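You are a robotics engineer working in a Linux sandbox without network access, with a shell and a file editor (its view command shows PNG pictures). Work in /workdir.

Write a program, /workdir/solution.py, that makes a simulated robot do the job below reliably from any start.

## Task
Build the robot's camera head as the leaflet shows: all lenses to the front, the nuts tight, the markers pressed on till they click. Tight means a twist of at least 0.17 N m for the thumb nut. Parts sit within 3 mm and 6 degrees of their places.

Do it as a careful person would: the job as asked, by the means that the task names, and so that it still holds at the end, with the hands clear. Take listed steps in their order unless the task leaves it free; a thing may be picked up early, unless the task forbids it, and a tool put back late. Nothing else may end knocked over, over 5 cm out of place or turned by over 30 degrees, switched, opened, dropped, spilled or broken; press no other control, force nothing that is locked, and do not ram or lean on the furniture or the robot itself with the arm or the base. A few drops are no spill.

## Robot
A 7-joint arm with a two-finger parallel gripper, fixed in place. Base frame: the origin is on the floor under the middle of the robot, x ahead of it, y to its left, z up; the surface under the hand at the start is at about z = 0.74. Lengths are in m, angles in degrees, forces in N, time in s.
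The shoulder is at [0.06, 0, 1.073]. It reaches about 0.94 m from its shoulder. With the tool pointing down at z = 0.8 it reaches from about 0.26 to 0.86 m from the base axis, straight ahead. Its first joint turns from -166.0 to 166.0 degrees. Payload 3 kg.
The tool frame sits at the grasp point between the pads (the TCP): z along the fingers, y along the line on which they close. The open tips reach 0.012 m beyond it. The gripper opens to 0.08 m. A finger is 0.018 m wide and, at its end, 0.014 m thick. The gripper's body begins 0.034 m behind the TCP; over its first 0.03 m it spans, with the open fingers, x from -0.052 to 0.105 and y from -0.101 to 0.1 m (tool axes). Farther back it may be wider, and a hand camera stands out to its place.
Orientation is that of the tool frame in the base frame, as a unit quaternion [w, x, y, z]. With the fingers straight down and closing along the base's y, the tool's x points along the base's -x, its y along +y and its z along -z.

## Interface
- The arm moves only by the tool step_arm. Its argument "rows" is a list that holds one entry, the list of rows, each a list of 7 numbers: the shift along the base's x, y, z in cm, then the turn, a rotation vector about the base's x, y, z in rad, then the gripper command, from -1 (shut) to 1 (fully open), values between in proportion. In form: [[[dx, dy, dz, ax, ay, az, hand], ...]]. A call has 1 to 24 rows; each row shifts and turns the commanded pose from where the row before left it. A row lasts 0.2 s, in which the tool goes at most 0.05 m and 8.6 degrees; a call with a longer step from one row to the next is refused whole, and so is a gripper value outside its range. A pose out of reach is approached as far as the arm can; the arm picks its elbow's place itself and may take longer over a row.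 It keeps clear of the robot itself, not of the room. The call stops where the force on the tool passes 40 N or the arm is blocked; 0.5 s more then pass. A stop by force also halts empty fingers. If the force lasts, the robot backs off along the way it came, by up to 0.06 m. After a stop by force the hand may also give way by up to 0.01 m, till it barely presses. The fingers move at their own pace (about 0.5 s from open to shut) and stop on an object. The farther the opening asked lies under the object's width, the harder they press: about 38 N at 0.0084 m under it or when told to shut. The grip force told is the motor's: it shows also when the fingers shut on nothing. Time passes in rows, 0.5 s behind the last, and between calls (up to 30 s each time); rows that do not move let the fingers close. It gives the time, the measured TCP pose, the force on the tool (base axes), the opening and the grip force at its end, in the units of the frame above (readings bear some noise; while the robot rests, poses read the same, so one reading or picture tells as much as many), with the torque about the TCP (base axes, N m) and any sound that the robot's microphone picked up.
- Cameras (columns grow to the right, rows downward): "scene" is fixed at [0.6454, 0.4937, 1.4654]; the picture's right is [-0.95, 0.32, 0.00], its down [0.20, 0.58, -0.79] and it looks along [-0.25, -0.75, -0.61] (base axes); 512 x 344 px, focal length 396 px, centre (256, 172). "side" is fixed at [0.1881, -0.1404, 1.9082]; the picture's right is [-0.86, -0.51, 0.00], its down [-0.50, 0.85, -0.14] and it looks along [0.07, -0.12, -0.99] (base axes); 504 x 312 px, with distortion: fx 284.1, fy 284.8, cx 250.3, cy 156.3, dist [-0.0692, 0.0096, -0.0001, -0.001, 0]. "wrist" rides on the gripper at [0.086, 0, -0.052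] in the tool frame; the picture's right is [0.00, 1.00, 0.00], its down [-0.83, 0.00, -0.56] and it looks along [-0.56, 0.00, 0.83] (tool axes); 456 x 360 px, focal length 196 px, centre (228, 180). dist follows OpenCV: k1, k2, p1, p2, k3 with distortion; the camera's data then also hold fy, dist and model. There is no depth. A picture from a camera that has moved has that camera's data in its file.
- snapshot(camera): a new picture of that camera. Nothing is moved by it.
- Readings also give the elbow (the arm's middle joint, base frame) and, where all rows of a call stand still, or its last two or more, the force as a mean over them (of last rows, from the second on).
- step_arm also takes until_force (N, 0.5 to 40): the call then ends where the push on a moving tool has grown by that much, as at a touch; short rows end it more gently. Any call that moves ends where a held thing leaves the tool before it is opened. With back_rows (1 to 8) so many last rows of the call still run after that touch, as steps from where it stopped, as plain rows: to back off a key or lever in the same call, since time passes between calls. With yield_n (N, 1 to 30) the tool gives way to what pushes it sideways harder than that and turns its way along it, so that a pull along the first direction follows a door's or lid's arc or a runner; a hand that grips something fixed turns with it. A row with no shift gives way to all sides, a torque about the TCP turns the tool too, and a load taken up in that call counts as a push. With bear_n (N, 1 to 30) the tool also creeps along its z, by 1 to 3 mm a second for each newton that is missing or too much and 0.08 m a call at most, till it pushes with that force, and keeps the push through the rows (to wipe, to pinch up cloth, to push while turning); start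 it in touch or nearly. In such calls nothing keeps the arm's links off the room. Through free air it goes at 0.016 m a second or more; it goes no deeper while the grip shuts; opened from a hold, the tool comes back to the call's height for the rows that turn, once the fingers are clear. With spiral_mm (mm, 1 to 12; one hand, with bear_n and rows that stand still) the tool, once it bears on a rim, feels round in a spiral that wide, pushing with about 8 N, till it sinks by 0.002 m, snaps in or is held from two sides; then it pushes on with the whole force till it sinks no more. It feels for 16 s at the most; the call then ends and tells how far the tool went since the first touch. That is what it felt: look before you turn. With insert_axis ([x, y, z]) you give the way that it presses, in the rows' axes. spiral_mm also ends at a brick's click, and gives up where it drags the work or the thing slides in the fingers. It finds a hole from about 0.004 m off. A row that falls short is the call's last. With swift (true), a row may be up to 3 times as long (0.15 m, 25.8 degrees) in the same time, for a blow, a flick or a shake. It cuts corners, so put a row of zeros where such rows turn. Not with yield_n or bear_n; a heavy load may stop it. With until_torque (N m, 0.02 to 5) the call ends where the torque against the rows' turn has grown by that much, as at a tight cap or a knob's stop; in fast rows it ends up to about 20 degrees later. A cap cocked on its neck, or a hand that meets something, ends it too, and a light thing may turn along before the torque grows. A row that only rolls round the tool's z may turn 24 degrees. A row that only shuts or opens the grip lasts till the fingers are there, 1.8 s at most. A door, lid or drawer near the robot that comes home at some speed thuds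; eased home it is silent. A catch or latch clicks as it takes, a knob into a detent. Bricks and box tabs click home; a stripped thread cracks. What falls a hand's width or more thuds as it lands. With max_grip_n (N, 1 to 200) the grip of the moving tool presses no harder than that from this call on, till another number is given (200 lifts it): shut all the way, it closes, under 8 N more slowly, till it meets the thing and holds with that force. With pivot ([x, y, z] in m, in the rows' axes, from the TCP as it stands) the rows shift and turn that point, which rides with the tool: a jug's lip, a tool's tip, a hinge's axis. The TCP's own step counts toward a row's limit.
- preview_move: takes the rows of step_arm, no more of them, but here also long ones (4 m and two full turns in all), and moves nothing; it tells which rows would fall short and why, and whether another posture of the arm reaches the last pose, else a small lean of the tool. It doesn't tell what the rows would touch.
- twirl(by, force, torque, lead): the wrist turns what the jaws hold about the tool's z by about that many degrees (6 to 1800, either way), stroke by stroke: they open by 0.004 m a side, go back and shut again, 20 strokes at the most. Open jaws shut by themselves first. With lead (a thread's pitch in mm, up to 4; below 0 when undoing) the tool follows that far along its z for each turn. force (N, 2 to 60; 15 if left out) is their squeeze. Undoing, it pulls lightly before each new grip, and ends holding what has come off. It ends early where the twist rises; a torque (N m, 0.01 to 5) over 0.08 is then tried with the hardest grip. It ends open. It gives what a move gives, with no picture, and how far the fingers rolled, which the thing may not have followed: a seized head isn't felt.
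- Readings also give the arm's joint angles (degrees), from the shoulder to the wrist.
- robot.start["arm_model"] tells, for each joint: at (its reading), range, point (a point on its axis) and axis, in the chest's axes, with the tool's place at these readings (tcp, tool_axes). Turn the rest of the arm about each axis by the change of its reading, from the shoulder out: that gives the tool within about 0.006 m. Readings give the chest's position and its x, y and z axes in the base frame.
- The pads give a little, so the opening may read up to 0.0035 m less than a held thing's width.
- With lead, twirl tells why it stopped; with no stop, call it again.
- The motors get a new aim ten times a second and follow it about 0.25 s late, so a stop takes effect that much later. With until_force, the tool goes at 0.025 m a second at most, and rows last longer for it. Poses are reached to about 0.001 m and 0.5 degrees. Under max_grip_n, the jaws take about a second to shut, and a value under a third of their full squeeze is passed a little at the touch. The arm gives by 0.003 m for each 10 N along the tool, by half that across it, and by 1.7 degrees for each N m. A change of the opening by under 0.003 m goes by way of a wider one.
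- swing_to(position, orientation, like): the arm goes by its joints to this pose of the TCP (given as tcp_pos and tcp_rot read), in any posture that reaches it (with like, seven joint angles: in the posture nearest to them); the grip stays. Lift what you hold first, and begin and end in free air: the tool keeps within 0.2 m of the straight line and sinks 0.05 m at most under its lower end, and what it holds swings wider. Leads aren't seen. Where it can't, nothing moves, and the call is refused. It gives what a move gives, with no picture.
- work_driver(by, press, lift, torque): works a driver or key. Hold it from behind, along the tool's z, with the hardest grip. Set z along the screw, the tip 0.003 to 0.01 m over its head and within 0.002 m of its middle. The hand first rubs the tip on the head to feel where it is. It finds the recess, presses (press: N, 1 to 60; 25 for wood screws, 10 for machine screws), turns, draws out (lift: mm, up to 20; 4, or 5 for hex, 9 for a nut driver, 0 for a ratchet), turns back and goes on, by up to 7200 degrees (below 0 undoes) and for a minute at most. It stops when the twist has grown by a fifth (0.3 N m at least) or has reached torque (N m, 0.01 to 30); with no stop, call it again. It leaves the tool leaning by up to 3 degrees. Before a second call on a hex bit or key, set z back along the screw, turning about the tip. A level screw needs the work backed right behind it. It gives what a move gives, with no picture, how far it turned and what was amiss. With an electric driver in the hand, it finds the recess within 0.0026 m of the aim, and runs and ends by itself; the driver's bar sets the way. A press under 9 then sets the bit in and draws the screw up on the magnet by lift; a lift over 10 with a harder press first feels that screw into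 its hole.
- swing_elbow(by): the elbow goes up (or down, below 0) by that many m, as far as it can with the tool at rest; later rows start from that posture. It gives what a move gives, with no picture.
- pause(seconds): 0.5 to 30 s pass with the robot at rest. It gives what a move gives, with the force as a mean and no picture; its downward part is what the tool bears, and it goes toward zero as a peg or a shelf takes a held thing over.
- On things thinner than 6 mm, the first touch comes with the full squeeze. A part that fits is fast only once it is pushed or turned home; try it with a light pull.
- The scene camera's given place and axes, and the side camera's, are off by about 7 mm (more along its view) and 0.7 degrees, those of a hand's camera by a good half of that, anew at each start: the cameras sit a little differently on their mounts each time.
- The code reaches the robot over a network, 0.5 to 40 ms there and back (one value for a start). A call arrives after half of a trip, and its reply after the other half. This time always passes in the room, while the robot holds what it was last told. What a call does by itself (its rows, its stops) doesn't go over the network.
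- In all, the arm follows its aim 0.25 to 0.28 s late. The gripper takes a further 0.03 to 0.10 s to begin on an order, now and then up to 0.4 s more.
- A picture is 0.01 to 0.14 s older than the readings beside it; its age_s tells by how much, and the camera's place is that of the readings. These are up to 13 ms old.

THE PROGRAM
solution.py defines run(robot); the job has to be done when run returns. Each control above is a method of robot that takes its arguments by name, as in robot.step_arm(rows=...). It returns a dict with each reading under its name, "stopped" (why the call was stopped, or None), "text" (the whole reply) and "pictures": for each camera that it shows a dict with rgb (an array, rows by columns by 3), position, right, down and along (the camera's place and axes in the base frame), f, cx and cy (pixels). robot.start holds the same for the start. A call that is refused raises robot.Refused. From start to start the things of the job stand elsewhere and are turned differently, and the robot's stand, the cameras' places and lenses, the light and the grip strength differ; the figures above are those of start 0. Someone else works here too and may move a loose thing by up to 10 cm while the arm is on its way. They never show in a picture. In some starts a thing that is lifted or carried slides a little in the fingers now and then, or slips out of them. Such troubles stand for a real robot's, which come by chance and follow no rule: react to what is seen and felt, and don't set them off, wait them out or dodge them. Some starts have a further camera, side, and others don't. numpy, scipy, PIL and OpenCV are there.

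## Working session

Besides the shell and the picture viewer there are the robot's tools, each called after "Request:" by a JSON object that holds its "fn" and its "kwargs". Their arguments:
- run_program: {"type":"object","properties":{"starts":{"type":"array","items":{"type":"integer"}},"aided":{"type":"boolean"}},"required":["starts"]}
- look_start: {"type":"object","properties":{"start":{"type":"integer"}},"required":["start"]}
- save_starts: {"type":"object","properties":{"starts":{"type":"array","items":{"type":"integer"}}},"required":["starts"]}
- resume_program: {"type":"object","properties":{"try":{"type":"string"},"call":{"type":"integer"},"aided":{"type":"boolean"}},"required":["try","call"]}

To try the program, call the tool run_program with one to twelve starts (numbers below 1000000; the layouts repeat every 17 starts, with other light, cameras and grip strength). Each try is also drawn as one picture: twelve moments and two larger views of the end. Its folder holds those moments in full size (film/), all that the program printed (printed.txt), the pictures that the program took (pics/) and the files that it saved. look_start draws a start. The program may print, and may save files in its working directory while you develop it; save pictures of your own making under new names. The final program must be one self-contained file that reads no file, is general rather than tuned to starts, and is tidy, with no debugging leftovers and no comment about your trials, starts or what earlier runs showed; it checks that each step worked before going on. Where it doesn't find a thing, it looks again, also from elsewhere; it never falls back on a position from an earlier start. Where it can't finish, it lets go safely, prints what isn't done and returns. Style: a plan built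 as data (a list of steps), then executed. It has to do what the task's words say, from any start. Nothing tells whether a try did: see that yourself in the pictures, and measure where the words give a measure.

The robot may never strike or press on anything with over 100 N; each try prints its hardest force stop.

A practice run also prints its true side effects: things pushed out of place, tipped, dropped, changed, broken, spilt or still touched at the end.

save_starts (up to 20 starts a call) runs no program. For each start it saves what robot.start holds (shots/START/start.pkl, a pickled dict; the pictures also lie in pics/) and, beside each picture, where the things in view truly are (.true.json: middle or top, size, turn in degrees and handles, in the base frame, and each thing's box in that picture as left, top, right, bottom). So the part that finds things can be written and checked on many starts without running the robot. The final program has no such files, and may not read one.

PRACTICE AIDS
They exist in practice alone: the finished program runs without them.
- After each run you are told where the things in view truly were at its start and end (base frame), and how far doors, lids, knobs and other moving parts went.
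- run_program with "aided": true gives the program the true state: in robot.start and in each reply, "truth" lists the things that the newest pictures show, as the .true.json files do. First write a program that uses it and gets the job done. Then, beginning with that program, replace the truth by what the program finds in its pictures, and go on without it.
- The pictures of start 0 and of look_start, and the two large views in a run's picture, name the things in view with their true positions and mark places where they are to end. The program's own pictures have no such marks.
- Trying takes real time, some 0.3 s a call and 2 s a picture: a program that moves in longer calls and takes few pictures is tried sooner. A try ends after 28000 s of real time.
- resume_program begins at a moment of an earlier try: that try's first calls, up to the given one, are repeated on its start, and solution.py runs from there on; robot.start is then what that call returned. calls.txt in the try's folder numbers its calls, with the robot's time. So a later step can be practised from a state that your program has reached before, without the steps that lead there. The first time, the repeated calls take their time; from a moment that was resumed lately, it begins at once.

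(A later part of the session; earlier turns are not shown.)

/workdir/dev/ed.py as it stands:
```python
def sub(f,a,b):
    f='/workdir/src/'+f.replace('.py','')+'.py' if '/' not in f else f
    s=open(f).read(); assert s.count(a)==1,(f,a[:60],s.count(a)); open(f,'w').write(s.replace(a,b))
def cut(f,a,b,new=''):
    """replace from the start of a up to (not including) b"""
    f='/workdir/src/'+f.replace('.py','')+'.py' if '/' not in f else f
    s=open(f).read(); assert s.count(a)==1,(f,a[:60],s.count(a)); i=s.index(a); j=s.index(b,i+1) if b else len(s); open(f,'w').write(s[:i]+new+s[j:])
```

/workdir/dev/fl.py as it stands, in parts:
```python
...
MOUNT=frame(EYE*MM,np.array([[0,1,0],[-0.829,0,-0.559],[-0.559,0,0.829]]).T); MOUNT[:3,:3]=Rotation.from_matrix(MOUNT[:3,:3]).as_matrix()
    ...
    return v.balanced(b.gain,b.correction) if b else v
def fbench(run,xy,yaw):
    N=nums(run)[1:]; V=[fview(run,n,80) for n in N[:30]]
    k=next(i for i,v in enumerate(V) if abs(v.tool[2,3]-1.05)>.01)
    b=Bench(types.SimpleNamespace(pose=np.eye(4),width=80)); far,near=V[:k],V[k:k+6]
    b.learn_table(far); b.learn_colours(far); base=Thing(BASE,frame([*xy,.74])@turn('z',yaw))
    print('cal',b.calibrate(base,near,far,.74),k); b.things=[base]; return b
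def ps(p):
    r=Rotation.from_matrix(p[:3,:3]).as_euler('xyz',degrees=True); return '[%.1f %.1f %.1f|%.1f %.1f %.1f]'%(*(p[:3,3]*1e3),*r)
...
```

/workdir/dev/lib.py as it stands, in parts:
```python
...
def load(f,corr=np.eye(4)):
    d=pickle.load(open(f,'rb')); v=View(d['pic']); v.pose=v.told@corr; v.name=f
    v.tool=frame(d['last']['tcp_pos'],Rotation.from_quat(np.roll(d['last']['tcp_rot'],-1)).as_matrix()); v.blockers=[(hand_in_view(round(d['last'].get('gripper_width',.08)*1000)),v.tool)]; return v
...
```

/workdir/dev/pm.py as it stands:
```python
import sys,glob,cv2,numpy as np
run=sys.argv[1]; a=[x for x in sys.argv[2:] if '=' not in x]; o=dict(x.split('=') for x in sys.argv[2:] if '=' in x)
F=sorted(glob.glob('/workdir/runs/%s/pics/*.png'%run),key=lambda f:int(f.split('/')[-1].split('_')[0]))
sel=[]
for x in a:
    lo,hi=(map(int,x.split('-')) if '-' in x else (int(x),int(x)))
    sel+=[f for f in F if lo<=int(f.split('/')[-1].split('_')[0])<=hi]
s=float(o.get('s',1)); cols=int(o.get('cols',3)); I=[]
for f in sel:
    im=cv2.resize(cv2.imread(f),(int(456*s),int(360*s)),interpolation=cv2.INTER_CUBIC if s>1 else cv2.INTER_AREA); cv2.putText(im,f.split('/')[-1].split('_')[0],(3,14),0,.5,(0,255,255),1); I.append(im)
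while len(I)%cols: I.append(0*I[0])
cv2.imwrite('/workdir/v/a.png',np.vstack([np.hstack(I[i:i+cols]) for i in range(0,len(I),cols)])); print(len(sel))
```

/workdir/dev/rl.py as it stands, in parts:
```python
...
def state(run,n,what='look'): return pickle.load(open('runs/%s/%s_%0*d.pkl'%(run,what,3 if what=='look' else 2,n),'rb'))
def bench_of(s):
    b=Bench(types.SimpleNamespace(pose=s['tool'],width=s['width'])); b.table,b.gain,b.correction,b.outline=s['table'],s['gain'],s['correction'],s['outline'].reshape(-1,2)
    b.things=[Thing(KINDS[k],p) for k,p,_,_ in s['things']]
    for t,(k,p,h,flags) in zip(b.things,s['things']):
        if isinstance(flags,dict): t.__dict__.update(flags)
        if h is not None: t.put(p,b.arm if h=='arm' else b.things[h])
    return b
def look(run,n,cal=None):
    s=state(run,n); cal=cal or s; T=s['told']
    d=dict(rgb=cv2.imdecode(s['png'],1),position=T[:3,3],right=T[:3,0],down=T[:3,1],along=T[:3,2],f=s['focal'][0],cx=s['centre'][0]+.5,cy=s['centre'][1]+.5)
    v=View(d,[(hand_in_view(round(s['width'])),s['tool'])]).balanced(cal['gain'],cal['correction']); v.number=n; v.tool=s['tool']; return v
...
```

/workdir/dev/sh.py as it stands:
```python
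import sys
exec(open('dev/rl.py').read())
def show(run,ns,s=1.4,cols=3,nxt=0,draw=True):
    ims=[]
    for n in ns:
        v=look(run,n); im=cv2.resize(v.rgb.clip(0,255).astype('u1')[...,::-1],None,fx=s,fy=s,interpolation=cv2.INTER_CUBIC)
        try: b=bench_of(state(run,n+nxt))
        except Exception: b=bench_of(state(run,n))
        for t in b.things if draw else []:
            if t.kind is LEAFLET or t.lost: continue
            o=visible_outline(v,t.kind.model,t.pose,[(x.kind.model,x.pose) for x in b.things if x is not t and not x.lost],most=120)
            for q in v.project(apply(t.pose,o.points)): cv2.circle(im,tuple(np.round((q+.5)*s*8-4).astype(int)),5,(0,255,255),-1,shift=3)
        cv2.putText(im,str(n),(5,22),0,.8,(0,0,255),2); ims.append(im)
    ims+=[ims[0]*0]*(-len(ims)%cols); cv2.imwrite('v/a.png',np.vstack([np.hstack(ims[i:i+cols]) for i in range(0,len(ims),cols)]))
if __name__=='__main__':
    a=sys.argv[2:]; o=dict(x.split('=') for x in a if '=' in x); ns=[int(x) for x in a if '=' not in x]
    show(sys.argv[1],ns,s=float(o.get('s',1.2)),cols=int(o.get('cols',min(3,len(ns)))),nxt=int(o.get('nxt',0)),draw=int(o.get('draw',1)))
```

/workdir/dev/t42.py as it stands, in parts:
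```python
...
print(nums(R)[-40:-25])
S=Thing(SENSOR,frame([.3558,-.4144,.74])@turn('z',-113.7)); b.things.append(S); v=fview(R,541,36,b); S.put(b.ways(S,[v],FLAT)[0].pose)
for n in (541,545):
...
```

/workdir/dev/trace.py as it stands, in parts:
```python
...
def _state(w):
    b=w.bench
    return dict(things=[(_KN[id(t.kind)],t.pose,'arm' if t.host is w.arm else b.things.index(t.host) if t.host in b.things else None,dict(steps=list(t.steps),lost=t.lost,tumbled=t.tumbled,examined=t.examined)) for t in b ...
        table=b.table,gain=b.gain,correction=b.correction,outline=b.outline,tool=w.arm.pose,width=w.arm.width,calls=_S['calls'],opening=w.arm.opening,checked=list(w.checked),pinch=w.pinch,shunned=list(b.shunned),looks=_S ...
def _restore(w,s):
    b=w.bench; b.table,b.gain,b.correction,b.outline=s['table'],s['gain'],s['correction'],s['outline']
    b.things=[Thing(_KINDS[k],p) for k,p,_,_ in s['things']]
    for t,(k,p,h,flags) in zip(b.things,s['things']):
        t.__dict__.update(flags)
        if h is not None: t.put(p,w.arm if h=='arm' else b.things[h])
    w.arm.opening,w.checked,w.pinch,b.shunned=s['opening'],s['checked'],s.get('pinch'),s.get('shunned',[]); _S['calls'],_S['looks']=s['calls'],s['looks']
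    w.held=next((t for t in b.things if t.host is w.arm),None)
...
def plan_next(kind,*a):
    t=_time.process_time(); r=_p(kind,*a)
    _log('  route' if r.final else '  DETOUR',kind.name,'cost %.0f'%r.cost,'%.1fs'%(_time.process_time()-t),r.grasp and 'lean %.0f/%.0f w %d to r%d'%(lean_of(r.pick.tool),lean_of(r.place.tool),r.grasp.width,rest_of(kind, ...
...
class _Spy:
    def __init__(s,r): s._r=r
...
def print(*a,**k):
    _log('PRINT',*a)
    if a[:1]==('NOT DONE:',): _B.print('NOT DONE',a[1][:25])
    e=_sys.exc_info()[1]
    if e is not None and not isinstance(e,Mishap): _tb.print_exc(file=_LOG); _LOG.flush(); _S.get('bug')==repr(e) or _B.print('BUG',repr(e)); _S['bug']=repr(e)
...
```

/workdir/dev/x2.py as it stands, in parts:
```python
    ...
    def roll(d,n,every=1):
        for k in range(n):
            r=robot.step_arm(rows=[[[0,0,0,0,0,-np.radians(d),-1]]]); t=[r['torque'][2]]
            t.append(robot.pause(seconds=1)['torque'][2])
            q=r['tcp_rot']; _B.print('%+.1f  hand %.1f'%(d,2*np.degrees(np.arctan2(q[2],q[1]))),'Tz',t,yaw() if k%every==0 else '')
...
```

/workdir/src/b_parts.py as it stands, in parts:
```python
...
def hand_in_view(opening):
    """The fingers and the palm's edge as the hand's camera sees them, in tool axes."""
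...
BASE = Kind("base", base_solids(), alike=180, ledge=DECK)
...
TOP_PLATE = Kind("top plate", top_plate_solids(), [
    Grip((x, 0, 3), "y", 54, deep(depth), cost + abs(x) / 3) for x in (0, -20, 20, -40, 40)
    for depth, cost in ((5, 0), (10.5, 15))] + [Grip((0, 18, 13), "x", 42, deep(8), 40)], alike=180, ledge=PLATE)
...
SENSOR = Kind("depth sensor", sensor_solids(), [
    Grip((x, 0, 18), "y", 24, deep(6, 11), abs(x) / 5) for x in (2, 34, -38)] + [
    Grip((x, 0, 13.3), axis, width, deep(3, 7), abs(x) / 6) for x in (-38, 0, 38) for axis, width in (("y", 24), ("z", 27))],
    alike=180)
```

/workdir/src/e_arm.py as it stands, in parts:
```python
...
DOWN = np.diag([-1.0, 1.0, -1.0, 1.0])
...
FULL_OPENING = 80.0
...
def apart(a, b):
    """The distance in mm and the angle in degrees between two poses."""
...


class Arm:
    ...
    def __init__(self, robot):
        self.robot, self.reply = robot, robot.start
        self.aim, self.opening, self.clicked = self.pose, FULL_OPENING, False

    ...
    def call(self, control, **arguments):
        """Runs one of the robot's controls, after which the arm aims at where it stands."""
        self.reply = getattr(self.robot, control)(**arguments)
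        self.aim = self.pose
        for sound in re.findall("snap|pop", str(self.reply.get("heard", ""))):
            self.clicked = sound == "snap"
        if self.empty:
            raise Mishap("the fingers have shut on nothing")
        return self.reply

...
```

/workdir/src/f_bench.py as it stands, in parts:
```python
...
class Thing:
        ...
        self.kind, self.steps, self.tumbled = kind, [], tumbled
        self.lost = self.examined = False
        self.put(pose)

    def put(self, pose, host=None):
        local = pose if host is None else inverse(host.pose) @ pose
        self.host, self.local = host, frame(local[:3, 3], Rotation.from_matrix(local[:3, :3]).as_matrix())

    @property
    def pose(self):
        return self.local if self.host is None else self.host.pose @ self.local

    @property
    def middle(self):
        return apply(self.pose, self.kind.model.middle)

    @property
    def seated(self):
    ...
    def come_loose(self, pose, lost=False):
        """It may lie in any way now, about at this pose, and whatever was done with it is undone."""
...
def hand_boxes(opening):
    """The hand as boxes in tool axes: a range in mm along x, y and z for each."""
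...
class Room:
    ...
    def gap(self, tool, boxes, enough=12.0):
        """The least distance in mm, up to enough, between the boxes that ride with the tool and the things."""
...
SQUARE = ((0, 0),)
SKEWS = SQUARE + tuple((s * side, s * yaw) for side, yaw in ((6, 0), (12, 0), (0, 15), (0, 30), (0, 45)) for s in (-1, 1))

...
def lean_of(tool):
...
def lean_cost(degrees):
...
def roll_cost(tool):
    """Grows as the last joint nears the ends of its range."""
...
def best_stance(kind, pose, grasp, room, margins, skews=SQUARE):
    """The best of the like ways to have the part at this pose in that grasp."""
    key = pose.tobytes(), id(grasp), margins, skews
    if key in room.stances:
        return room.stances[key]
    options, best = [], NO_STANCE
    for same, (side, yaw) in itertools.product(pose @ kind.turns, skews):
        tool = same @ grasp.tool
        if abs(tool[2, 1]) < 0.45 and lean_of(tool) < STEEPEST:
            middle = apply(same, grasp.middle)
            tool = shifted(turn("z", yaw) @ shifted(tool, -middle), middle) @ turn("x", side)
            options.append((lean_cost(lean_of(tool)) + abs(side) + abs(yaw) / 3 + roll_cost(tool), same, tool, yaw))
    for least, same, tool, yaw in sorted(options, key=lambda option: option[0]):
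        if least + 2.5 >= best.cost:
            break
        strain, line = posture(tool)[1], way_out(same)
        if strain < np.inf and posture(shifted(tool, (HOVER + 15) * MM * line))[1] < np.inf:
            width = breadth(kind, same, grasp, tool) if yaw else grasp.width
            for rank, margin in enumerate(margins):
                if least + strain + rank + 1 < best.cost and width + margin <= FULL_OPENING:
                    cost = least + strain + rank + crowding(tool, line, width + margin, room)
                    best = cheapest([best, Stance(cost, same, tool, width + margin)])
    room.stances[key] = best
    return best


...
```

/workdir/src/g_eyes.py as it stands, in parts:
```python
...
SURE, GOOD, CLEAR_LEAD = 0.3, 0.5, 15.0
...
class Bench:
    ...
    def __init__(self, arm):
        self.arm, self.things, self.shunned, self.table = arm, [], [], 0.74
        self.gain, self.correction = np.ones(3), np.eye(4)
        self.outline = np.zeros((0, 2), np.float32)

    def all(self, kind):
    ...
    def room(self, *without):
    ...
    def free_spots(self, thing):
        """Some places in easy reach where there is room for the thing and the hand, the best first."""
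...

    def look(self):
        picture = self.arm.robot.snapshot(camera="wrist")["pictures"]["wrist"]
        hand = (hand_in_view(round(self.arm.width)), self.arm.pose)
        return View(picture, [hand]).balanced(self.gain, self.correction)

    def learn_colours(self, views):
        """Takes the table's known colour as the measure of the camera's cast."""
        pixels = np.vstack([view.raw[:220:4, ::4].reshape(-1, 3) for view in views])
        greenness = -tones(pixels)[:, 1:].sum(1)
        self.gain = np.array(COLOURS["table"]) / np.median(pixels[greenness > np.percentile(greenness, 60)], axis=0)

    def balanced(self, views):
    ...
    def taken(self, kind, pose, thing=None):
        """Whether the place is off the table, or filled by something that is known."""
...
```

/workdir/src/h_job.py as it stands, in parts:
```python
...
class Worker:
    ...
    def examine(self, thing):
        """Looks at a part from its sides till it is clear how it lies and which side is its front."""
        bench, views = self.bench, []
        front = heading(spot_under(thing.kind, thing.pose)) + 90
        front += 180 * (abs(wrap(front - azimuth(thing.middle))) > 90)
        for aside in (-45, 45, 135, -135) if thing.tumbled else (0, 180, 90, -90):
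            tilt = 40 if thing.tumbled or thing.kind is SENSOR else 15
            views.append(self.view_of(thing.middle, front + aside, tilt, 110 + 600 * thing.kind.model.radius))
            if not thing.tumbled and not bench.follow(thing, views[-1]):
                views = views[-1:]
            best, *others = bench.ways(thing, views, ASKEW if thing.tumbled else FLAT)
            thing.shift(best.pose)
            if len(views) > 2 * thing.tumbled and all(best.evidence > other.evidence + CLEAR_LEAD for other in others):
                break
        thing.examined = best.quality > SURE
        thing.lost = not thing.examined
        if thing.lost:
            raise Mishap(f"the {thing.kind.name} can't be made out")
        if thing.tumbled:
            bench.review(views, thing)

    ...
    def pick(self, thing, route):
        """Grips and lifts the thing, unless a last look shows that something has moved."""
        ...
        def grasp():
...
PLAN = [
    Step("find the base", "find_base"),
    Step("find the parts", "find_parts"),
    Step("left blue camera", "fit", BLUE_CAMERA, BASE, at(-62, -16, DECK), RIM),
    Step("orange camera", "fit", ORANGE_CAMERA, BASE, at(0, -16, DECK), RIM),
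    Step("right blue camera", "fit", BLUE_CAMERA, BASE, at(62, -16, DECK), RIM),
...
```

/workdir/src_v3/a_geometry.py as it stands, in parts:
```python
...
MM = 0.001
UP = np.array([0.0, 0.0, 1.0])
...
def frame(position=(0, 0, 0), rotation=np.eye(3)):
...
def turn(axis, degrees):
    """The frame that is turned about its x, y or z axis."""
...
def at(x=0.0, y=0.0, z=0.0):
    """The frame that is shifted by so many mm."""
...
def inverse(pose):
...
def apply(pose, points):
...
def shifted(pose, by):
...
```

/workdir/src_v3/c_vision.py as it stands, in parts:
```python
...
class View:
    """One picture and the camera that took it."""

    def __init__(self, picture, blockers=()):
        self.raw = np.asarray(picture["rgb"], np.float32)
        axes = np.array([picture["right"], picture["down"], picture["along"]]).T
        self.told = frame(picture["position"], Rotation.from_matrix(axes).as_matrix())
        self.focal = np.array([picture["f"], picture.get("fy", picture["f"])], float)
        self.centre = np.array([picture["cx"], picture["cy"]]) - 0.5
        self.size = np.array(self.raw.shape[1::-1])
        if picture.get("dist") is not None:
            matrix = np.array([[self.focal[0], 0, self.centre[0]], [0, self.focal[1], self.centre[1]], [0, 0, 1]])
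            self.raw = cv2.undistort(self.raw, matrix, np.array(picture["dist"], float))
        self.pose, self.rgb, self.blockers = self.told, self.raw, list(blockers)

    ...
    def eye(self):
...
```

```bash
cd /workdir && sed -i 's/^def fbench(run,xy,yaw):/def fbench(run,xy,yaw,z=.74):/; s/b.calibrate(base,near,far,.74)/b.calibrate(base,near,far,z)/' dev/fl.py && sed -i "s/-104)$/-104,float(sys.argv[1]))/; s/frame(\[.3558,-.4144,.74\])@turn('z',-113.7)/frame([.3558,-.4144,b.table])@turn('z',-113.7)/; s/S.put(b.ways(S,\[v\],FLAT)\[0\].pose)//" dev/t42.py && for z in .739 .740 .741; do python dev/t42.py $z | sed -n '4,12p'; done; sed -n '462,500p' runs/029_start100/calls.txt | tr '\n' ';'; python dev/pm.py 029_start100 515-545 cols=4 s=.7
```

```text
541 q 0.83 e 152 r0 [354.8 -416.8 739.0|0.0 0.0 -113.9] [-17.3 0.9 62.7|-179.9 -17.9 -0.1] [356.8 -414.6 804.0|180.0 -17.9 -114.0]
545 q 0.82 e 147 r0 [354.9 -416.8 739.0|0.0 0.0 -113.9] [-6.9 -0.1 29.7|179.9 -17.8 0.2] [355.8 -414.4 769.4|180.0 -17.8 -113.7]
     depth sensor q 0.88 e 140 [-6.9 -0.1 29.7|179.9 -17.8 0.2]
     depth sensor q 0.88 e 141 [-6.8 -0.1 29.5|179.9 -17.7 0.2]
551 True [-6.9 -0.1 29.7|179.9 -17.8 0.2]
 plate [519.0 -82.3 827.0|0.0 0.0 -103.6] sensor in plate [1.2 -7.4 40.7|25.9 -0.2 0.0]
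     depth sensor q 0.88 e 142 [-6.9 -0.1 29.7|179.9 -17.8 0.2]
     depth sensor q 0.87 e 141 [-6.7 -0.1 29.4|179.9 -17.6 0.2]
553 True [-6.9 -0.1 29.7|179.9 -17.8 0.2]
541 q 0.82 e 147 r0 [354.9 -416.3 740.0|0.0 0.0 -113.9] [-17.4 1.0 61.7|-179.9 -17.9 -0.1] [356.8 -414.6 804.0|180.0 -17.9 -114.0]
545 q 0.83 e 152 r0 [354.9 -416.5 740.0|0.0 0.0 -113.8] [-6.8 -0.0 28.7|180.0 -17.8 0.2] [355.8 -414.4 769.4|180.0 -17.8 -113.7]
     depth sensor q 0.90 e 145 [-6.8 -0.0 28.7|180.0 -17.8 0.2]
     depth sensor q 0.89 e 147 [-6.7 -0.0 28.5|180.0 -17.7 0.2]
551 True [-6.8 -0.0 28.7|180.0 -17.8 0.2]
 plate [518.6 -81.7 828.0|0.0 0.0 -103.6] sensor in plate [1.4 -7.4 40.5|25.9 -0.2 0.1]
     depth sensor q 0.89 e 145 [-6.8 -0.0 28.7|180.0 -17.8 0.2]
     depth sensor q 0.89 e 147 [-6.7 -0.0 28.5|180.0 -17.6 0.2]
553 True [-6.8 -0.0 28.7|180.0 -17.8 0.2]
541 q 0.81 e 145 r0 [355.0 -416.0 741.0|0.0 0.0 -113.9] [-17.5 1.1 60.6|-179.9 -17.9 -0.1] [356.8 -414.6 804.0|180.0 -17.9 -114.0]
545 q 0.81 e 131 r0 [355.0 -416.0 741.0|0.0 0.0 -113.8] [-7.0 0.1 27.5|180.0 -17.8 0.1] [355.8 -414.4 769.4|180.0 -17.8 -113.7]
     depth sensor q 0.87 e 125 [-7.0 0.1 27.5|180.0 -17.8 0.1]
     depth sensor q 0.88 e 143 [-6.9 0.1 27.6|180.0 -17.6 0.1]
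551 True [-7.0 0.1 27.5|180.0 -17.8 0.1]
 plate [518.2 -81.3 829.0|0.0 0.0 -103.6] sensor in plate [1.2 -7.4 40.4|25.9 -0.2 0.1]
     depth sensor q 0.86 e 124 [-7.0 0.1 27.5|180.0 -17.8 0.1]
     depth sensor q 0.88 e 142 [-6.8 0.1 27.5|180.0 -17.5 0.1]
553 True [-7.0 0.1 27.5|180.0 -17.8 0.1]
462 1263.7 s step_arm;463 1265.4 s step_arm;464 1265.4 s snapshot;465 1268.0 s step_arm;466 1269.6 s swing_to;467 1271.4 s swing_to;468 1275.7 s step_arm;469 1275.7 s snapshot;470 1281.3 s step_arm;471 1283.2 s swing_to;472 1289.0 s step_arm;473 1289.0 s snapshot;474 1292.2 s step_arm;475 1294.4 s swing_to;476 1299.0 s step_arm;477 1299.0 s snapshot;478 1302.4 s step_arm;479 1305.1 s swing_to;480 1310.9 s step_arm;481 1310.9 s snapshot;482 1313.8 s step_arm;483 1316.8 s swing_to;484 1321.1 s step_arm;485 1321.1 s snapshot;486 1324.1 s step_arm;487 1326.0 s swing_to;488 1331.8 s step_arm;489 1331.8 s snapshot;490 1332.8 s step_arm;491 1334.3 s step_arm;492 1335.2 s step_arm;493 1335.2 s snapshot;494 1336.6 s step_arm;495 1339.8 s step_arm;496 1342.0 s swing_to;497 1343.8 s swing_to;498 1348.6 s step_arm;499 1348.6 s snapshot;500 1350.6 s step_arm;8
```

View /workdir/v/a.png

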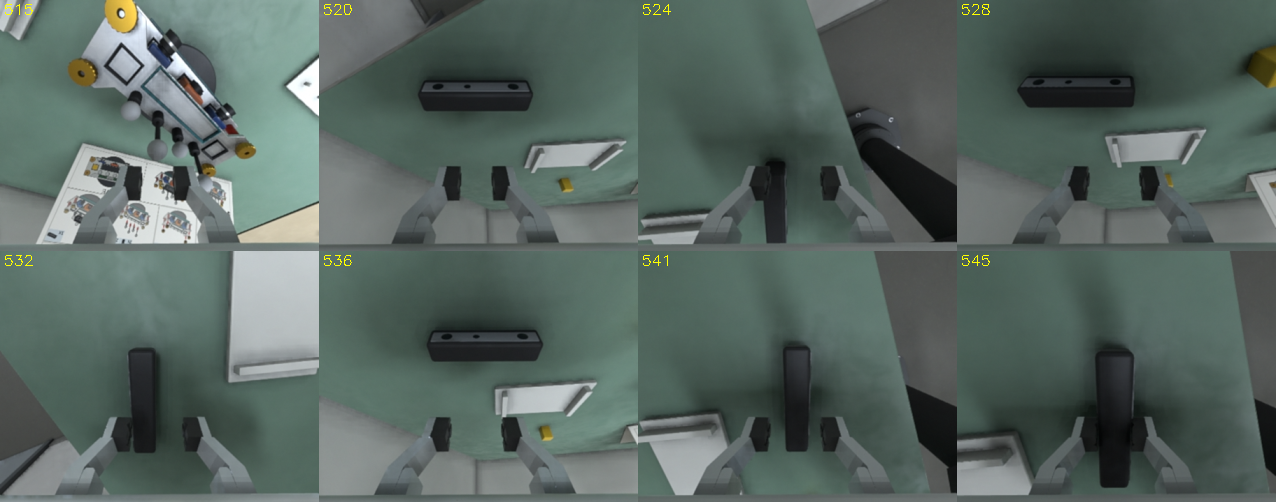

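```bash
cd /workdir && cat > dev/t43.py <<'E'
exec(open('dev/fl.py').read())
for run in sorted(glob.glob('runs/026*')):
    R=run.split('/')[1]; M=[]
    for f in sorted(glob.glob(run+'/look_*.pkl')):
        s=pickle.load(open(f,'rb')); M.append(inverse(s['tool'])@s['told'])
    med=M[np.argmin([sum(apart(a,b)[0] for b in M[::5]) for a in M])]
    D=np.array([apart(m,med) for m in M]); print(R,len(M),'mm p50 %.2f p90 %.2f max %.2f'%(*np.percentile(D[:,0],[50,90,100]),),'deg %.2f %.2f %.2f'%(*np.percentile(D[:,1],[50,90,100]),),np.argsort(-D[:,0])[:3]+1,ps(inverse(MOUNT)@med))
E
python dev/t43.py; grep -h "HOLD CHANGED" runs/026*/log.txt | wc -l; for d in runs/026*; do grep -h -A14 "picked depth" $d/log.txt | grep -E "picked|hold|HOLD|lower|CALL" | cut -c1-150 | tail -7; echo; done | head -60
```

```text
026_start12 140 mm p50 0.34 p90 0.53 max 0.95 deg 0.11 0.17 0.22 [87 12 16] [-0.0 -0.1 0.4|-0.2 0.1 -0.1]
026_start13 117 mm p50 0.30 p90 0.49 max 0.60 deg 0.12 0.19 0.25 [ 8  6 29] [0.1 -0.1 -0.7|-0.3 -0.1 -0.0]
026_start14 121 mm p50 0.34 p90 0.52 max 0.81 deg 0.08 0.13 0.19 [ 78 100  17] [-0.0 -0.1 -0.7|-0.2 -0.0 0.1]
026_start15 137 mm p50 0.34 p90 0.56 max 0.73 deg 0.13 0.26 0.34 [ 18  59 104] [-0.0 0.1 -0.7|-0.3 -0.1 -0.0]
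026_start16 126 mm p50 0.32 p90 0.50 max 0.75 deg 0.10 0.17 0.20 [48 17 56] [-0.0 -0.1 -0.5|-0.3 0.0 -0.1]
026_start19 136 mm p50 0.34 p90 0.57 max 0.75 deg 0.13 0.18 0.28 [60  2 31] [-0.0 -0.0 -0.8|-0.3 0.0 0.1]
026_start20 128 mm p50 0.31 p90 0.53 max 0.78 deg 0.12 0.18 0.25 [ 26 123  95] [-0.1 0.1 -0.6|-0.3 0.1 0.0]
026_start24 117 mm p50 0.31 p90 0.52 max 0.65 deg 0.10 0.19 0.23 [23 16  4] [-0.1 0.1 -0.5|-0.1 0.0 0.0]
026_start25 129 mm p50 0.34 p90 0.53 max 0.87 deg 0.12 0.18 0.32 [ 7 61 33] [-0.0 0.0 -0.5|-0.2 -0.0 -0.1]
026_start4 150 mm p50 0.31 p90 0.54 max 0.92 deg 0.13 0.21 0.29 [149  13  53] [-0.1 -0.1 -0.8|-0.3 0.1 0.0]
026_start6 131 mm p50 0.33 p90 0.55 max 0.76 deg 0.11 0.17 0.20 [57 13 56] [-0.1 -0.1 -0.6|-0.3 0.0 0.0]
026_start9 120 mm p50 0.33 p90 0.58 max 0.81 deg 0.11 0.16 0.21 [53 11 99] [0.1 0.0 -0.6|-0.2 -0.1 0.1]
21
 595 1493.7   HOLD CHANGED [121] 0.1s [-2.7 -0.1 32.5|-179.1 -0.2 0.2]
 597 1494.7   hold [122] 0.2s [-2.7 -0.1 32.5|-179.1 -0.2 0.2]
 599 1496.3   CALL step_arm {'until_force': 4} | stopped in row 6: TOUCH F [0.4, -0.4, 0.1] T [0.03, 0.04, -0.02] z 869.2 w 23.3
 599 1498.0   lower short 0.31 F [0.4, -0.4, 0.1] off [-0.9 0.5 0.1|-0.0 -0.0 -0.1]
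 601 1498.7   CALL step_arm {'until_force': 2} | stopped in row 10: TOUCH F [1.2, 0.8, -0.1] T [0.05, -0.03, -0.08] z 871.1 w 23.3
 602 1501.3   CALL step_arm {'until_force': 4} | stopped in row 3: TOUCH F [1.2, 0.9, 0.5] T [0.05, -0.04, -0.02] z 869.1 w 23.3
 602 1502.5   lower short 0.24 F [1.2, 0.9, 0.5] off [-0.0 0.9 -0.2|0.1 0.0 -0.0]

 495 1300.3   picked depth sensor w 23.7 local [-0.8 0.5 27.8|179.7 -0.2 0.1]
 499 1312.2   hold [100] 0.1s [-0.8 0.5 27.8|179.7 -0.2 0.1]
 501 1313.7   CALL step_arm {'until_force': 4} | stopped in row 6: TOUCH F [-0.3, -0.7, 0.5] T [-0.01, 0.06, -0.01] z 864.9 w 23.7
 501 1315.5   lower short 0.00 F [-0.3, -0.7, 0.5] off [-0.5 0.2 -0.1|-0.0 0.2 -0.0]
 503 1316.2   CALL step_arm {'until_force': 2} | stopped in row 12: TOUCH F [0.8, 0.1, -1.1] T [0.0, -0.01, -0.02] z 866.6 w 23.7
 504 1319.0   CALL step_arm {'until_force': 4} | stopped in row 3: TOUCH F [-0.2, -0.4, 0.3] T [-0.03, 0.07, 0.01] z 865.0 w 23.7
 504 1320.1   lower short 0.10 F [-0.2, -0.4, 0.3] off [-0.1 1.0 -0.4|-0.1 -0.1 0.0]

 542 1452.5   picked depth sensor w 23.5 local [1.6 -0.1 28.3|-179.8 0.1 -179.9]
 546 1460.5   hold [103] 0.1s [1.6 -0.1 28.3|-179.8 0.1 -179.9]
 548 1462.1   CALL step_arm {'until_force': 4} | stopped in row 6: TOUCH F [-0.1, 0.0, 0.3] T [-0.06, -0.07, -0.01] z 864.9 w 23.5
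 548 1464.0   lower short -0.16 F [-0.1, 0.0, 0.3] off [0.7 -0.3 -0.0|0.0 -0.0 -0.1]
 550 1464.7   CALL step_arm {'until_force': 2} | stopped in row 12: TOUCH F [-0.6, 0.2, -0.5] T [0.01, -0.06, 0.1] z 866.8 w 23.5
 551 1467.6   CALL step_arm {'until_force': 4} | stopped in row 3: TOUCH F [1.0, 1.2, 0.8] T [0.01, 0.04, 0.01] z 865.2 w 23.5
 551 1468.8   lower short 0.17 F [1.0, 1.2, 0.8] off [0.1 0.8 -0.2|0.2 -0.0 0.2]


 620 1671.9   picked depth sensor w 23.6 local [-3.8 0.0 28.6|-179.9 -6.0 0.0]
 624 1680.3   hold [103] 0.1s [-3.8 0.0 28.6|-179.9 -6.0 0.0]
 626 1681.9   CALL step_arm {'until_force': 4} | stopped in row 6: TOUCH F [0.4, -1.0, -0.2] T [0.05, -0.01, 0.0] z 865.1 w 23.6
 626 1683.8   lower short -0.33 F [0.4, -1.0, -0.2] off [-0.0 -0.2 -0.3|0.1 -0.1 -0.1]
 628 1684.5   CALL step_arm {'until_force': 2} | stopped in row 9: TOUCH F [0.5, 0.4, 0.3] T [0.02, 0.03, 0.01] z 866.7 w 23.6
 629 1686.9   CALL step_arm {'until_force': 4} | stopped in row 2: TOUCH F [-0.1, 0.3, -0.7] T [0.05, 0.0, 0.03] z 865.4 w 23.6
 629 1688.0   lower short -0.03 F [-0.1, 0.3, -0.7] off [-0.0 0.5 -0.3|0.0 0.0 0.0]

 514 1373.7   picked depth sensor w 23.5 local [-2.9 -0.1 29.4|179.8 -0.0 -0.3]
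 518 1383.3   hold [116] 0.1s [-2.9 -0.1 29.4|179.8 -0.0 -0.3]
 520 1384.9   CALL step_arm {'until_force': 4} | stopped in row 6: TOUCH F [0.1, 0.1, -0.3] T [-0.01, -0.05, 0.01] z 866.2 w 23.5
 520 1386.7   lower short 0.24 F [0.1, 0.1, -0.3] off [-0.1 -0.2 0.4|0.1 0.0 0.3]
 522 1387.4   CALL step_arm {'until_force': 2} | stopped in row 9: TOUCH F [0.2, 0.0, 0.0] T [0.04, 0.01, -0.05] z 867.6 w 23.5
 523 1389.8   CALL step_arm {'until_force': 4} | stopped in row 3: TOUCH F [1.4, 2.3, -0.7] T [0.12, -0.02, -0.1] z 866.1 w 23.5
 523 1390.9   lower short 0.19 F [1.4, 2.3, -0.7] off [-0.2 0.6 -0.1|0.2 0.0 -0.2]

 567 1531.2   lower short 2.82 F [-0.7, -1.0, 1.7] off [0.3 0.9 2.7|-0.0 -0.2 -0.2]
 568 1531.2   CALL step_arm {'bear_n': 8, 'spiral_mm': 4} | the tool went since the first touch: [-0.0001, -0.0017, -0.0024] stopped in row 8: it sank
 569 1537.9   CALL step_arm {'until_force': 4} | stopped in row 2: TOUCH F [0.7, 0.1, 0.0] T [-0.02, -0.02, -0.01] z 865.9 w 23.4
 569 1538.8   lower short -0.20 F [0.7, 0.1, 0.0] off [-0.7 -0.8 0.1|-0.2 0.4 0.6]
 571 1539.5   CALL step_arm {'until_force': 2} | stopped in row 12: TOUCH F [-0.6, 2.1, -0.2] T [-0.01, 0.03, -0.06] z 867.9 w 23.4
 572 1542.4   CALL step_arm {'until_force': 4} | stopped in row 3: TOUCH F [-1.0, 1.2, -0.2] T [0.04, 0.02, -0.05] z 866.0 w 23.4
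 572 1543.5   lower short -0.06 F [-1.0, 1.2, -0.2] off [-0.0 0.7 -0.4|0.0 -0.0 -0.1]

 454 1288.9   picked depth sensor w 23.3 local [2.4 -0.1 28.8|179.9 -0.2 -180.0]
 458 1297.3   hold [99] 0.1s [2.4 -0.1 28.8|179.9 -0.2 -180.0]
 460 1298.8   CALL step_arm {'until_force': 4} | stopped in row 6: TOUCH F [-0.1, 0.6, -0.1] T [-0.02, -0.06, 0.01] z 865.2 w 23.3
 460 1300.6   lower short -0.48 F [-0.1, 0.6, -0.1] off [0.5 -0.4 -0.3|-0.4 0.0 0.2]
 462 1301.3   CALL step_arm {'until_force': 2} | stopped in row 11: TOUCH F [0.9, -0.9, -0.1] T [-0.01, 0.0, -0.02] z 867.2 w 23.3
 463 1304.0   CALL step_arm {'until_force': 4} | stopped in row 3: TOUCH F [0.3, -0.7, 0.9] T [-0.04, -0.05, 0.04] z 865.4 w 23.3
 463 1305.2   lower short -0.28 F [0.3, -0.7, 0.9] off [0.0 0.6 -0.6|-0.0 0.1 0.1]

 527 1481.5   lower short 2.46 F [-1.4, -0.1, -0.4] off [0.2 1.4 2.1|-0.1 0.0 0.1]
 528 1481.5   CALL step_arm {'bear_n': 8, 'spiral_mm': 4} | the tool went since the first touch: [-0.002, -0.0007, 0.0001] stopped in row 8: it sank a
 529 1488.5   CALL step_arm {'until_force': 4} | stopped in row 2: TOUCH F [1.1, -0.5, 0.1] T [-0.01, 0.03, 0.01] z 866.0 w 23.4
```

```bash
cd /workdir && cat runs/02[678]*/log.txt | grep -E "  ways .*\[[0-9]+, [0-9]+, [0-9]+" | sed -E 's/.*ways (.*) \[[0-9, ]+\] [0-9.]+s q ([0-9.]+) e (-?[0-9]+).*/\1,\2,\3/' | python -c "
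import sys,collections,numpy as np
D=collections.defaultdict(list)
for l in sys.stdin:
    k,q,e=l.strip().split(','); D[k].append((float(q),int(e)))
for k,v in D.items(): print(k,len(v),sorted(v)[:7])
"; cat dev/ed.py; sed -n 1,75p src/a_geometry.py
```

```text
orange camera 24 [(0.61, 173), (0.65, 209), (0.66, 183), (0.67, 201), (0.67, 208), (0.69, 227), (0.71, 207)]
blue camera 60 [(0.63, 209), (0.67, 170), (0.69, 171), (0.7, 173), (0.7, 184), (0.71, 192), (0.71, 194)]
circuit board 46 [(0.11, -330), (0.11, -327), (0.15, -73), (0.15, -66), (0.17, -175), (0.21, -108), (0.22, -12)]
spacer 126 [(0.02, -24), (0.04, -27), (0.17, -23), (0.53, 43), (0.67, 86), (0.68, 86), (0.69, 62)]
thumb nut 5 [(0.78, 187), (0.78, 250), (0.83, 184), (0.83, 194), (0.83, 244)]
short marker 34 [(0.04, -163), (0.13, -118), (0.5, 112), (0.55, 103), (0.56, 105), (0.56, 111), (0.57, 108)]
long marker 27 [(0.5, 108), (0.5, 112), (0.51, 111), (0.56, 142), (0.56, 144), (0.58, 108), (0.59, 122)]
depth sensor 22 [(0.56, 118), (0.56, 160), (0.57, 86), (0.57, 101), (0.58, 134), (0.59, 98), (0.59, 145)]
lamp 24 [(0.59, 72), (0.65, 104), (0.72, 112), (0.73, 114), (0.73, 124), (0.73, 140), (0.74, 123)]
def sub(f,a,b):
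    f='/workdir/src/'+f.replace('.py','')+'.py' if '/' not in f else f
    s=open(f).read(); assert s.count(a)==1,(f,a[:60],s.count(a)); open(f,'w').write(s.replace(a,b))
def cut(f,a,b,new=''):
    """replace from the start of a up to (not including) b"""
    f='/workdir/src/'+f.replace('.py','')+'.py' if '/' not in f else f
    s=open(f).read(); assert s.count(a)==1,(f,a[:60],s.count(a)); i=s.index(a); j=s.index(b,i+1) if b else len(s); open(f,'w').write(s[:i]+new+s[j:])
import contextlib
import functools
import itertools
import re
from collections import Counter, namedtuple

import cv2
import numpy as np
from scipy.spatial import ConvexHull, cKDTree
from scipy.spatial.transform import Rotation

MM = 0.001
UP = np.array([0.0, 0.0, 1.0])


class Mishap(Exception):
    """Something did not go as planned."""


# ---------------------------------------------------------------- frames

def frame(position=(0, 0, 0), rotation=np.eye(3)):
    pose = np.eye(4)
    pose[:3, :3], pose[:3, 3] = rotation, position
    return pose


def turn(axis, degrees):
    """The frame that is turned about its x, y or z axis."""
    c, s = np.cos(np.radians(degrees)), np.sin(np.radians(degrees))
    i, j = {"x": (1, 2), "y": (2, 0), "z": (0, 1)}[axis]
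    pose = np.eye(4)
    pose[i, i], pose[i, j], pose[j, i], pose[j, j] = c, -s, s, c
    return pose


def spins(axis, radians):
    """A stack of rotation matrices about the y or the z axis."""
    i, j = {"y": (2, 0), "z": (0, 1)}[axis]
    stack = np.tile(np.eye(3), (len(radians), 1, 1))
    stack[:, i, i] = stack[:, j, j] = np.cos(radians)
    stack[:, j, i], stack[:, i, j] = np.sin(radians), -np.sin(radians)
    return stack


def at(x=0.0, y=0.0, z=0.0):
    """The frame that is shifted by so many mm."""
    return frame(np.array([x, y, z]) * MM)


def twist(six):
    """The frame that is shifted by the first three numbers and turned by the last three."""
    return frame(six[:3], cv2.Rodrigues(np.array(six[3:], float))[0])


def inverse(pose):
    return frame(-pose[:3, :3].T @ pose[:3, 3], pose[:3, :3].T)


def apply(pose, points):
    return points @ pose[:3, :3].T + pose[:3, 3]


def shifted(pose, by):
    return frame(pose[:3, 3] + by, pose[:3, :3])


def rotation_between(a, b):
    """The rotation vector, in base axes, that turns frame a into frame b."""
    return Rotation.from_matrix(b[:3, :3] @ a[:3, :3].T).as_rotvec()


def unit(v):
    return v / np.maximum(np.linalg.norm(v, axis=-1, keepdims=True), 1e-12)
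```

```bash
cd /workdir && cp -r src src_v4 && python - <<'E'
exec(open('dev/ed.py').read())
# tool pose mended by the camera
sub('a_geometry','''def inverse(pose):''','''def rigid(pose):
    """The nearest true frame."""
    return frame(pose[:3, 3], Rotation.from_matrix(pose[:3, :3]).as_matrix())


def inverse(pose):''')
cut('e_arm','''        self.robot, self.reply = robot, robot.start''','''    @property
    def joints''','''        self.robot, self.opening, self.clicked = robot, FULL_OPENING, False
        self.read(robot.start)

    def read(self, reply):
        """Takes in a reply. The arm then aims at where it stands."""
        self.reply = reply
        self.aim = self.pose = frame(reply["tcp_pos"], Rotation.from_quat(np.roll(reply["tcp_rot"], -1)).as_matrix())

''')
sub('e_arm','''        """Runs one of the robot's controls, after which the arm aims at where it stands."""
        self.reply = getattr(self.robot, control)(**arguments)
        self.aim = self.pose
''','''        """Runs one of the robot's controls and listens for a marker that snaps on or pops off."""
        self.read(getattr(self.robot, control)(**arguments))
''')
sub('f_bench','''        local = pose if host is None else inverse(host.pose) @ pose
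        self.host, self.local = host, frame(local[:3, 3], Rotation.from_matrix(local[:3, :3]).as_matrix())''','''        self.host, self.local = host, rigid(pose if host is None else inverse(host.pose) @ pose)''')
cut('g_eyes','''    def look(self):''','''    def learn_colours''','''    def look(self):
        """Takes a picture. The camera's place is told more steadily than the tool's, which is therefore mended by it."""
        arm = self.arm
        view = View(arm.robot.snapshot(camera="wrist")["pictures"]["wrist"])
        self.mounts.append(inverse(view.told) @ arm.pose)
        arm.pose = rigid(view.told @ np.mean(self.mounts, axis=0))
        view.blockers = [(hand_in_view(round(arm.width)), arm.pose)]
        return view.balanced(self.gain, self.correction)

''')
sub('g_eyes','''        self.gain, self.correction = np.ones(3), np.eye(4)''','''        self.gain, self.correction, self.mounts = np.ones(3), np.eye(4), []''')
sub('c_vision','''    def __init__(self, picture, blockers=()):''','''    def __init__(self, picture):''')
sub('c_vision','''self.told, self.raw, list(blockers)''','''self.told, self.raw, []''')
sub('c_vision','''        self.told = frame(picture["position"], Rotation.from_matrix(axes).as_matrix())''','''        self.told = rigid(frame(picture["position"], axes))''')
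# examine
sub('h_job','''        thing.examined = best.quality > SURE
''','''        doubtful = thing.tumbled and (best.evidence < CLEAR_LEAD or bench.taken(thing.kind, best.pose, thing))
        thing.examined = best.quality > SURE and not doubtful
''')
# skews
sub('f_bench','''((6, 0), (12, 0), (0, 15)''','''((6, 0), (12, 0), (26, 0), (0, 15)''')
sub('f_bench','''            options.append((lean_cost(lean_of(tool)) + abs(side) + abs(yaw) / 3 + roll_cost(tool), same, tool, yaw))
    for least, same, tool, yaw in sorted''','''            options.append((lean_cost(lean_of(tool)) + abs(side) + abs(yaw) / 3 + roll_cost(tool), same, tool, side, yaw))
    for least, same, tool, side, yaw in sorted''')
sub('f_bench','''if yaw else grasp.width
''','''if yaw else grasp.width + abs(side) // 3
''')
E
sed -i 's/v=View(d,\[(hand_in_view(round(s\[.width.\])),s\[.tool.\])\]).balanced(cal\[.gain.\],cal\[.correction.\]);/v=View(d).balanced(cal["gain"],cal["correction"]); v.blockers=[(hand_in_view(round(s["width"])),s["tool"])];/' dev/rl.py
sed -i "s/shunned=list(b.shunned),looks/shunned=list(b.shunned),mounts=list(b.mounts),looks/; s/_S\['calls'\],_S\['looks'\]=s\['calls'\],s\['looks'\]/b.mounts=s.get('mounts',[]); _S['calls'],_S['looks']=s['calls'],s['looks']/" dev/trace.py
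cat > dev/t44.py <<'E'
exec(open('dev/fl.py').read())
P=pickle.load(open('/tmp/sens.pkl','rb'))
for run in sorted(glob.glob('runs/026*')):
    R=run.split('/')[1]
    for step in (28,31):
        try: s=state(R,step,'step')
        except Exception: continue
        b=bench_of(s); plate,=b.all(TOP_PLATE); S,=b.all(SENSOR); S.come_loose(plate.pose@P)
        seat=plate.pose@PLAN[28].seat@PLAN[28].tilt
        t=time.process_time(); r=plan_next(SENSOR,S.pose,seat,b.room(S),b.free_spots(S))
        print(R,step,'%.1fs'%(time.process_time()-t),'cost %.0f'%r.cost,r.final,r.grasp and (ps(inverse(S.pose)@r.pick.tool),r.pick.opening,round(r.pick.cost)))
E
python dev/t44.py
```

```text
026_start12 28 54.5s cost inf True None
026_start13 28 46.4s cost inf True None
026_start14 28 49.9s cost inf True None
026_start16 28 57.5s cost inf True None
026_start19 28 52.2s cost inf True None
026_start20 28 44.9s cost inf True None
026_start24 28 45.9s cost inf True None
026_start25 28 51.4s cost inf True None
026_start4 28 54.7s cost inf True None
026_start6 28 51.6s cost inf True None
026_start9 28 46.9s cost inf True None
```

```bash
cd /workdir && cat > dev/t45.py <<'E'
exec(open('dev/fl.py').read())
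P=pickle.load(open('/tmp/sens.pkl','rb'))
s=state('026_start12',28,'step'); b=bench_of(s); plate,=b.all(TOP_PLATE); S,=b.all(SENSOR); room=b.room(S)
for name,pose in (('rim',plate.pose@P),('seat',plate.pose@at(0,-11,6))):
  print(name)
  for x in (2,34,-38,-44,44):
    for z,depth in ((18,6),(18,11),(22,8)):
      out=[]
      for side in (12,18,26,32,38):
        best=-9
        for ang in (0,-12,12,-24,24):
          tool=pose@at(x,0,z)@turn('x',side)@turn('z',0)@DOWN@turn('y',ang)@at(z=-depth)
          for op in (31,):
            B=hand_boxes(op+side//3); g=min(room.gap(shifted(tool,k*MM*UP),B) for k in (0,10,22,35))
            best=max(best,g)
        out.append('%.1f'%best)
      print('  x',x,'z',z,'d',depth,out)
E
python dev/t45.py
```

```text
rim
  x 2 z 18 d 6 ['0.0', '0.0', '0.0', '0.0', '0.0']
  x 2 z 18 d 11 ['0.0', '0.0', '0.0', '0.0', '0.0']
  x 2 z 22 d 8 ['0.0', '0.0', '0.0', '0.0', '0.0']
  x 34 z 18 d 6 ['0.0', '0.0', '0.0', '0.0', '0.0']
  x 34 z 18 d 11 ['0.0', '0.0', '0.0', '0.0', '0.9']
  x 34 z 22 d 8 ['0.0', '0.0', '0.0', '0.0', '0.3']
  x -38 z 18 d 6 ['0.0', '0.0', '0.0', '0.0', '0.0']
  x -38 z 18 d 11 ['0.0', '0.0', '0.0', '0.0', '0.0']
  x -38 z 22 d 8 ['0.0', '0.0', '0.0', '0.0', '0.0']
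  x -44 z 18 d 6 ['0.0', '0.0', '0.0', '0.0', '0.0']
  x -44 z 18 d 11 ['0.0', '0.0', '0.0', '0.0', '0.0']
  x -44 z 22 d 8 ['0.0', '0.0', '0.0', '0.0', '0.0']
  x 44 z 18 d 6 ['0.0', '0.0', '0.0', '0.0', '0.0']
  x 44 z 18 d 11 ['0.0', '0.0', '0.0', '0.0', '0.0']
  x 44 z 22 d 8 ['0.0', '0.0', '0.0', '0.0', '0.0']
seat
  x 2 z 18 d 6 ['0.0', '0.0', '0.0', '0.0', '0.0']
  x 2 z 18 d 11 ['0.0', '0.0', '0.0', '0.0', '0.0']
  x 2 z 22 d 8 ['0.0', '0.0', '0.0', '0.0', '0.0']
  x 34 z 18 d 6 ['0.0', '0.0', '0.0', '0.0', '0.0']
  x 34 z 18 d 11 ['0.0', '0.0', '0.0', '0.0', '0.0']
  x 34 z 22 d 8 ['0.0', '0.0', '0.0', '0.0', '0.0']
  x -38 z 18 d 6 ['0.0', '0.0', '0.0', '0.0', '0.0']
  x -38 z 18 d 11 ['0.0', '0.0', '0.0', '0.0', '0.0']
  x -38 z 22 d 8 ['0.0', '0.0', '0.0', '0.0', '0.0']
  x -44 z 18 d 6 ['0.0', '0.0', '0.0', '0.0', '0.0']
  x -44 z 18 d 11 ['0.0', '0.0', '0.0', '0.0', '0.0']
  x -44 z 22 d 8 ['0.0', '0.0', '0.0', '0.0', '0.0']
  x 44 z 18 d 6 ['0.0', '0.0', '0.0', '0.0', '0.0']
  x 44 z 18 d 11 ['0.0', '0.0', '0.0', '0.0', '0.0']
  x 44 z 22 d 8 ['0.0', '0.0', '0.0', '0.0', '0.0']
```

```bash
cd /workdir && cat dev/t35.py dev/t24.py; cat > dev/t46.py <<'E'
exec(open('dev/fl.py').read())
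s=state('028_start0',112); b=bench_of(s); base,=b.all(BASE)
for t in b.things:
    if t.tumbled: print(t.kind.name,ps(inverse(base.pose)@t.pose),apply(inverse(base.pose),t.middle)*1e3,t.lost)
print(ps(base.pose))
E
python dev/t46.py; python dev/sh.py 028_start0 110 111 112 cols=3 s=1
```

```text
"""plan for the tumbled thing at a look: t35.py RUN look"""
exec(open('dev/rl.py').read())
def ps(p):
    r=Rotation.from_matrix(p[:3,:3]).as_euler('xyz',degrees=True); return '[%.0f %.0f %.0f|%.0f %.0f %.0f]'%(*(p[:3,3]*1e3),*r)
def plan(b,t,*without):
    step=next(s for s in PLAN if s.action=='fit' and s.kind is t.kind and s.name not in [n for x in b.things for n in x.steps]); seat=b.all(step.host)[0].pose@step.seat@step.tilt
    t0=time.time(); r=plan_next(t.kind,t.pose,seat,b.room(t,*without),b.free_spots(t)); print(t.kind.name,ps(t.pose),'cost %.0f'%r.cost,r.final,r.grasp and (r.grasp.width,ps(r.pick.tool),ps(r.place.tool)),'%.0fs'%(time.time()-t0))
if __name__=='__main__':
    b=bench_of(state(sys.argv[1],int(sys.argv[2]))); t=[t for t in b.things if t.tumbled][0]; plan(b,t)
    if len(sys.argv)>3: plan(b,t,*[o for o in b.things if o is not t and o.host is None and not o.kind.big])
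"""Monte-Carlo: drops, planning only.  t24.py seed count [kindname]"""
exec(open('dev/rl.py').read())
import warnings; warnings.simplefilter('ignore')
runs=sorted(r[5:] for r in glob.glob('runs/021_start*') if not r.endswith('t4')); FIT=[s for s in PLAN if s.action=='fit' and (len(sys.argv)<4 or sys.argv[3] in s.kind.name)]
def case(seed):
    rnd=np.random.default_rng(seed); run=runs[rnd.integers(len(runs))]; step=FIT[rnd.integers(len(FIT))]
    B=bench_of(state(run,0,'step')); B.outline=cv2.approxPolyDP(B.outline,0.01,True)[:,0]; base=B.all(BASE)[0]
    for s in PLAN:
        if s.action!='fit': continue
        host,=B.all(s.host); seat=host.pose@s.seat@s.tilt; t=min([t for t in B.all(s.kind) if not t.seated],key=lambda t:abs(radius(t.middle)-.55))
        if s is step: break
        t.put(host.pose@s.seat,base)
    kind=t.kind; turns=turning_chart(kind)[1]; n=rnd.choice([k for k,x in enumerate(turns) if x<np.inf and not (kind is SPACER and k==0)])
    while True:
        p=on_floor(kind,shifted(turn('z',rnd.uniform(0,360))@rests(kind)[n],np.r_[t.pose[:2,3]+rnd.normal(0,.045,2),0])); p=on_floor(kind,p,B.table)
        g=B.grounded(kind,p); 
        if B.inside_table(p[:3,3])>.02 and cKDTree(B.room(t).points).query(apply(g,kind.skin)[apply(g,kind.skin)[:,2]>apply(g,kind.skin)[:,2].min()+.005])[0].min()>.004 and g[2,3]-p[2,3]<.009: break
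    t.put(g); return run,step,B,t,seat,n
if __name__=='__main__':
  for seed in range(int(sys.argv[1]),int(sys.argv[1])+int(sys.argv[2])):
    run,step,B,t,seat,n=case(seed); kind=t.kind; t0=time.time()
    R=B.room(t); near=cKDTree(R.points[R.points[:,2]>B.table+.02][:,:2]).query(t.middle[:2])[0]; txt='%d %s %s r%d @%.2f near %.0f:'%(seed,run[9:],kind.name,n,radius(t.middle),near*1e3)
    for k in range(6):
        r=plan_next(kind,t.pose,seat,B.room(t),B.free_spots(t))
        if r.cost==np.inf: txt+=' FAIL'; break
        if r.final: txt+=' ok'; break
        txt+=' %.0f(%.0f/%.0f)r%d'%(r.cost,lean_of(r.pick.tool),lean_of(r.place.tool),rest_of(kind,r.place.pose)); t.put(settled(kind,r.place.pose,B.table))
    else: txt+=' LOOP'
    print(txt,'%.0fs'%(time.time()-t0),flush=True)
spacer [29.6 -77.2 7.0|91.8 -70.8 121.1] [ 47.26872299 -65.86154086   6.80451069] False
[410.3 -296.4 740.5|0.0 0.0 -135.0]
```

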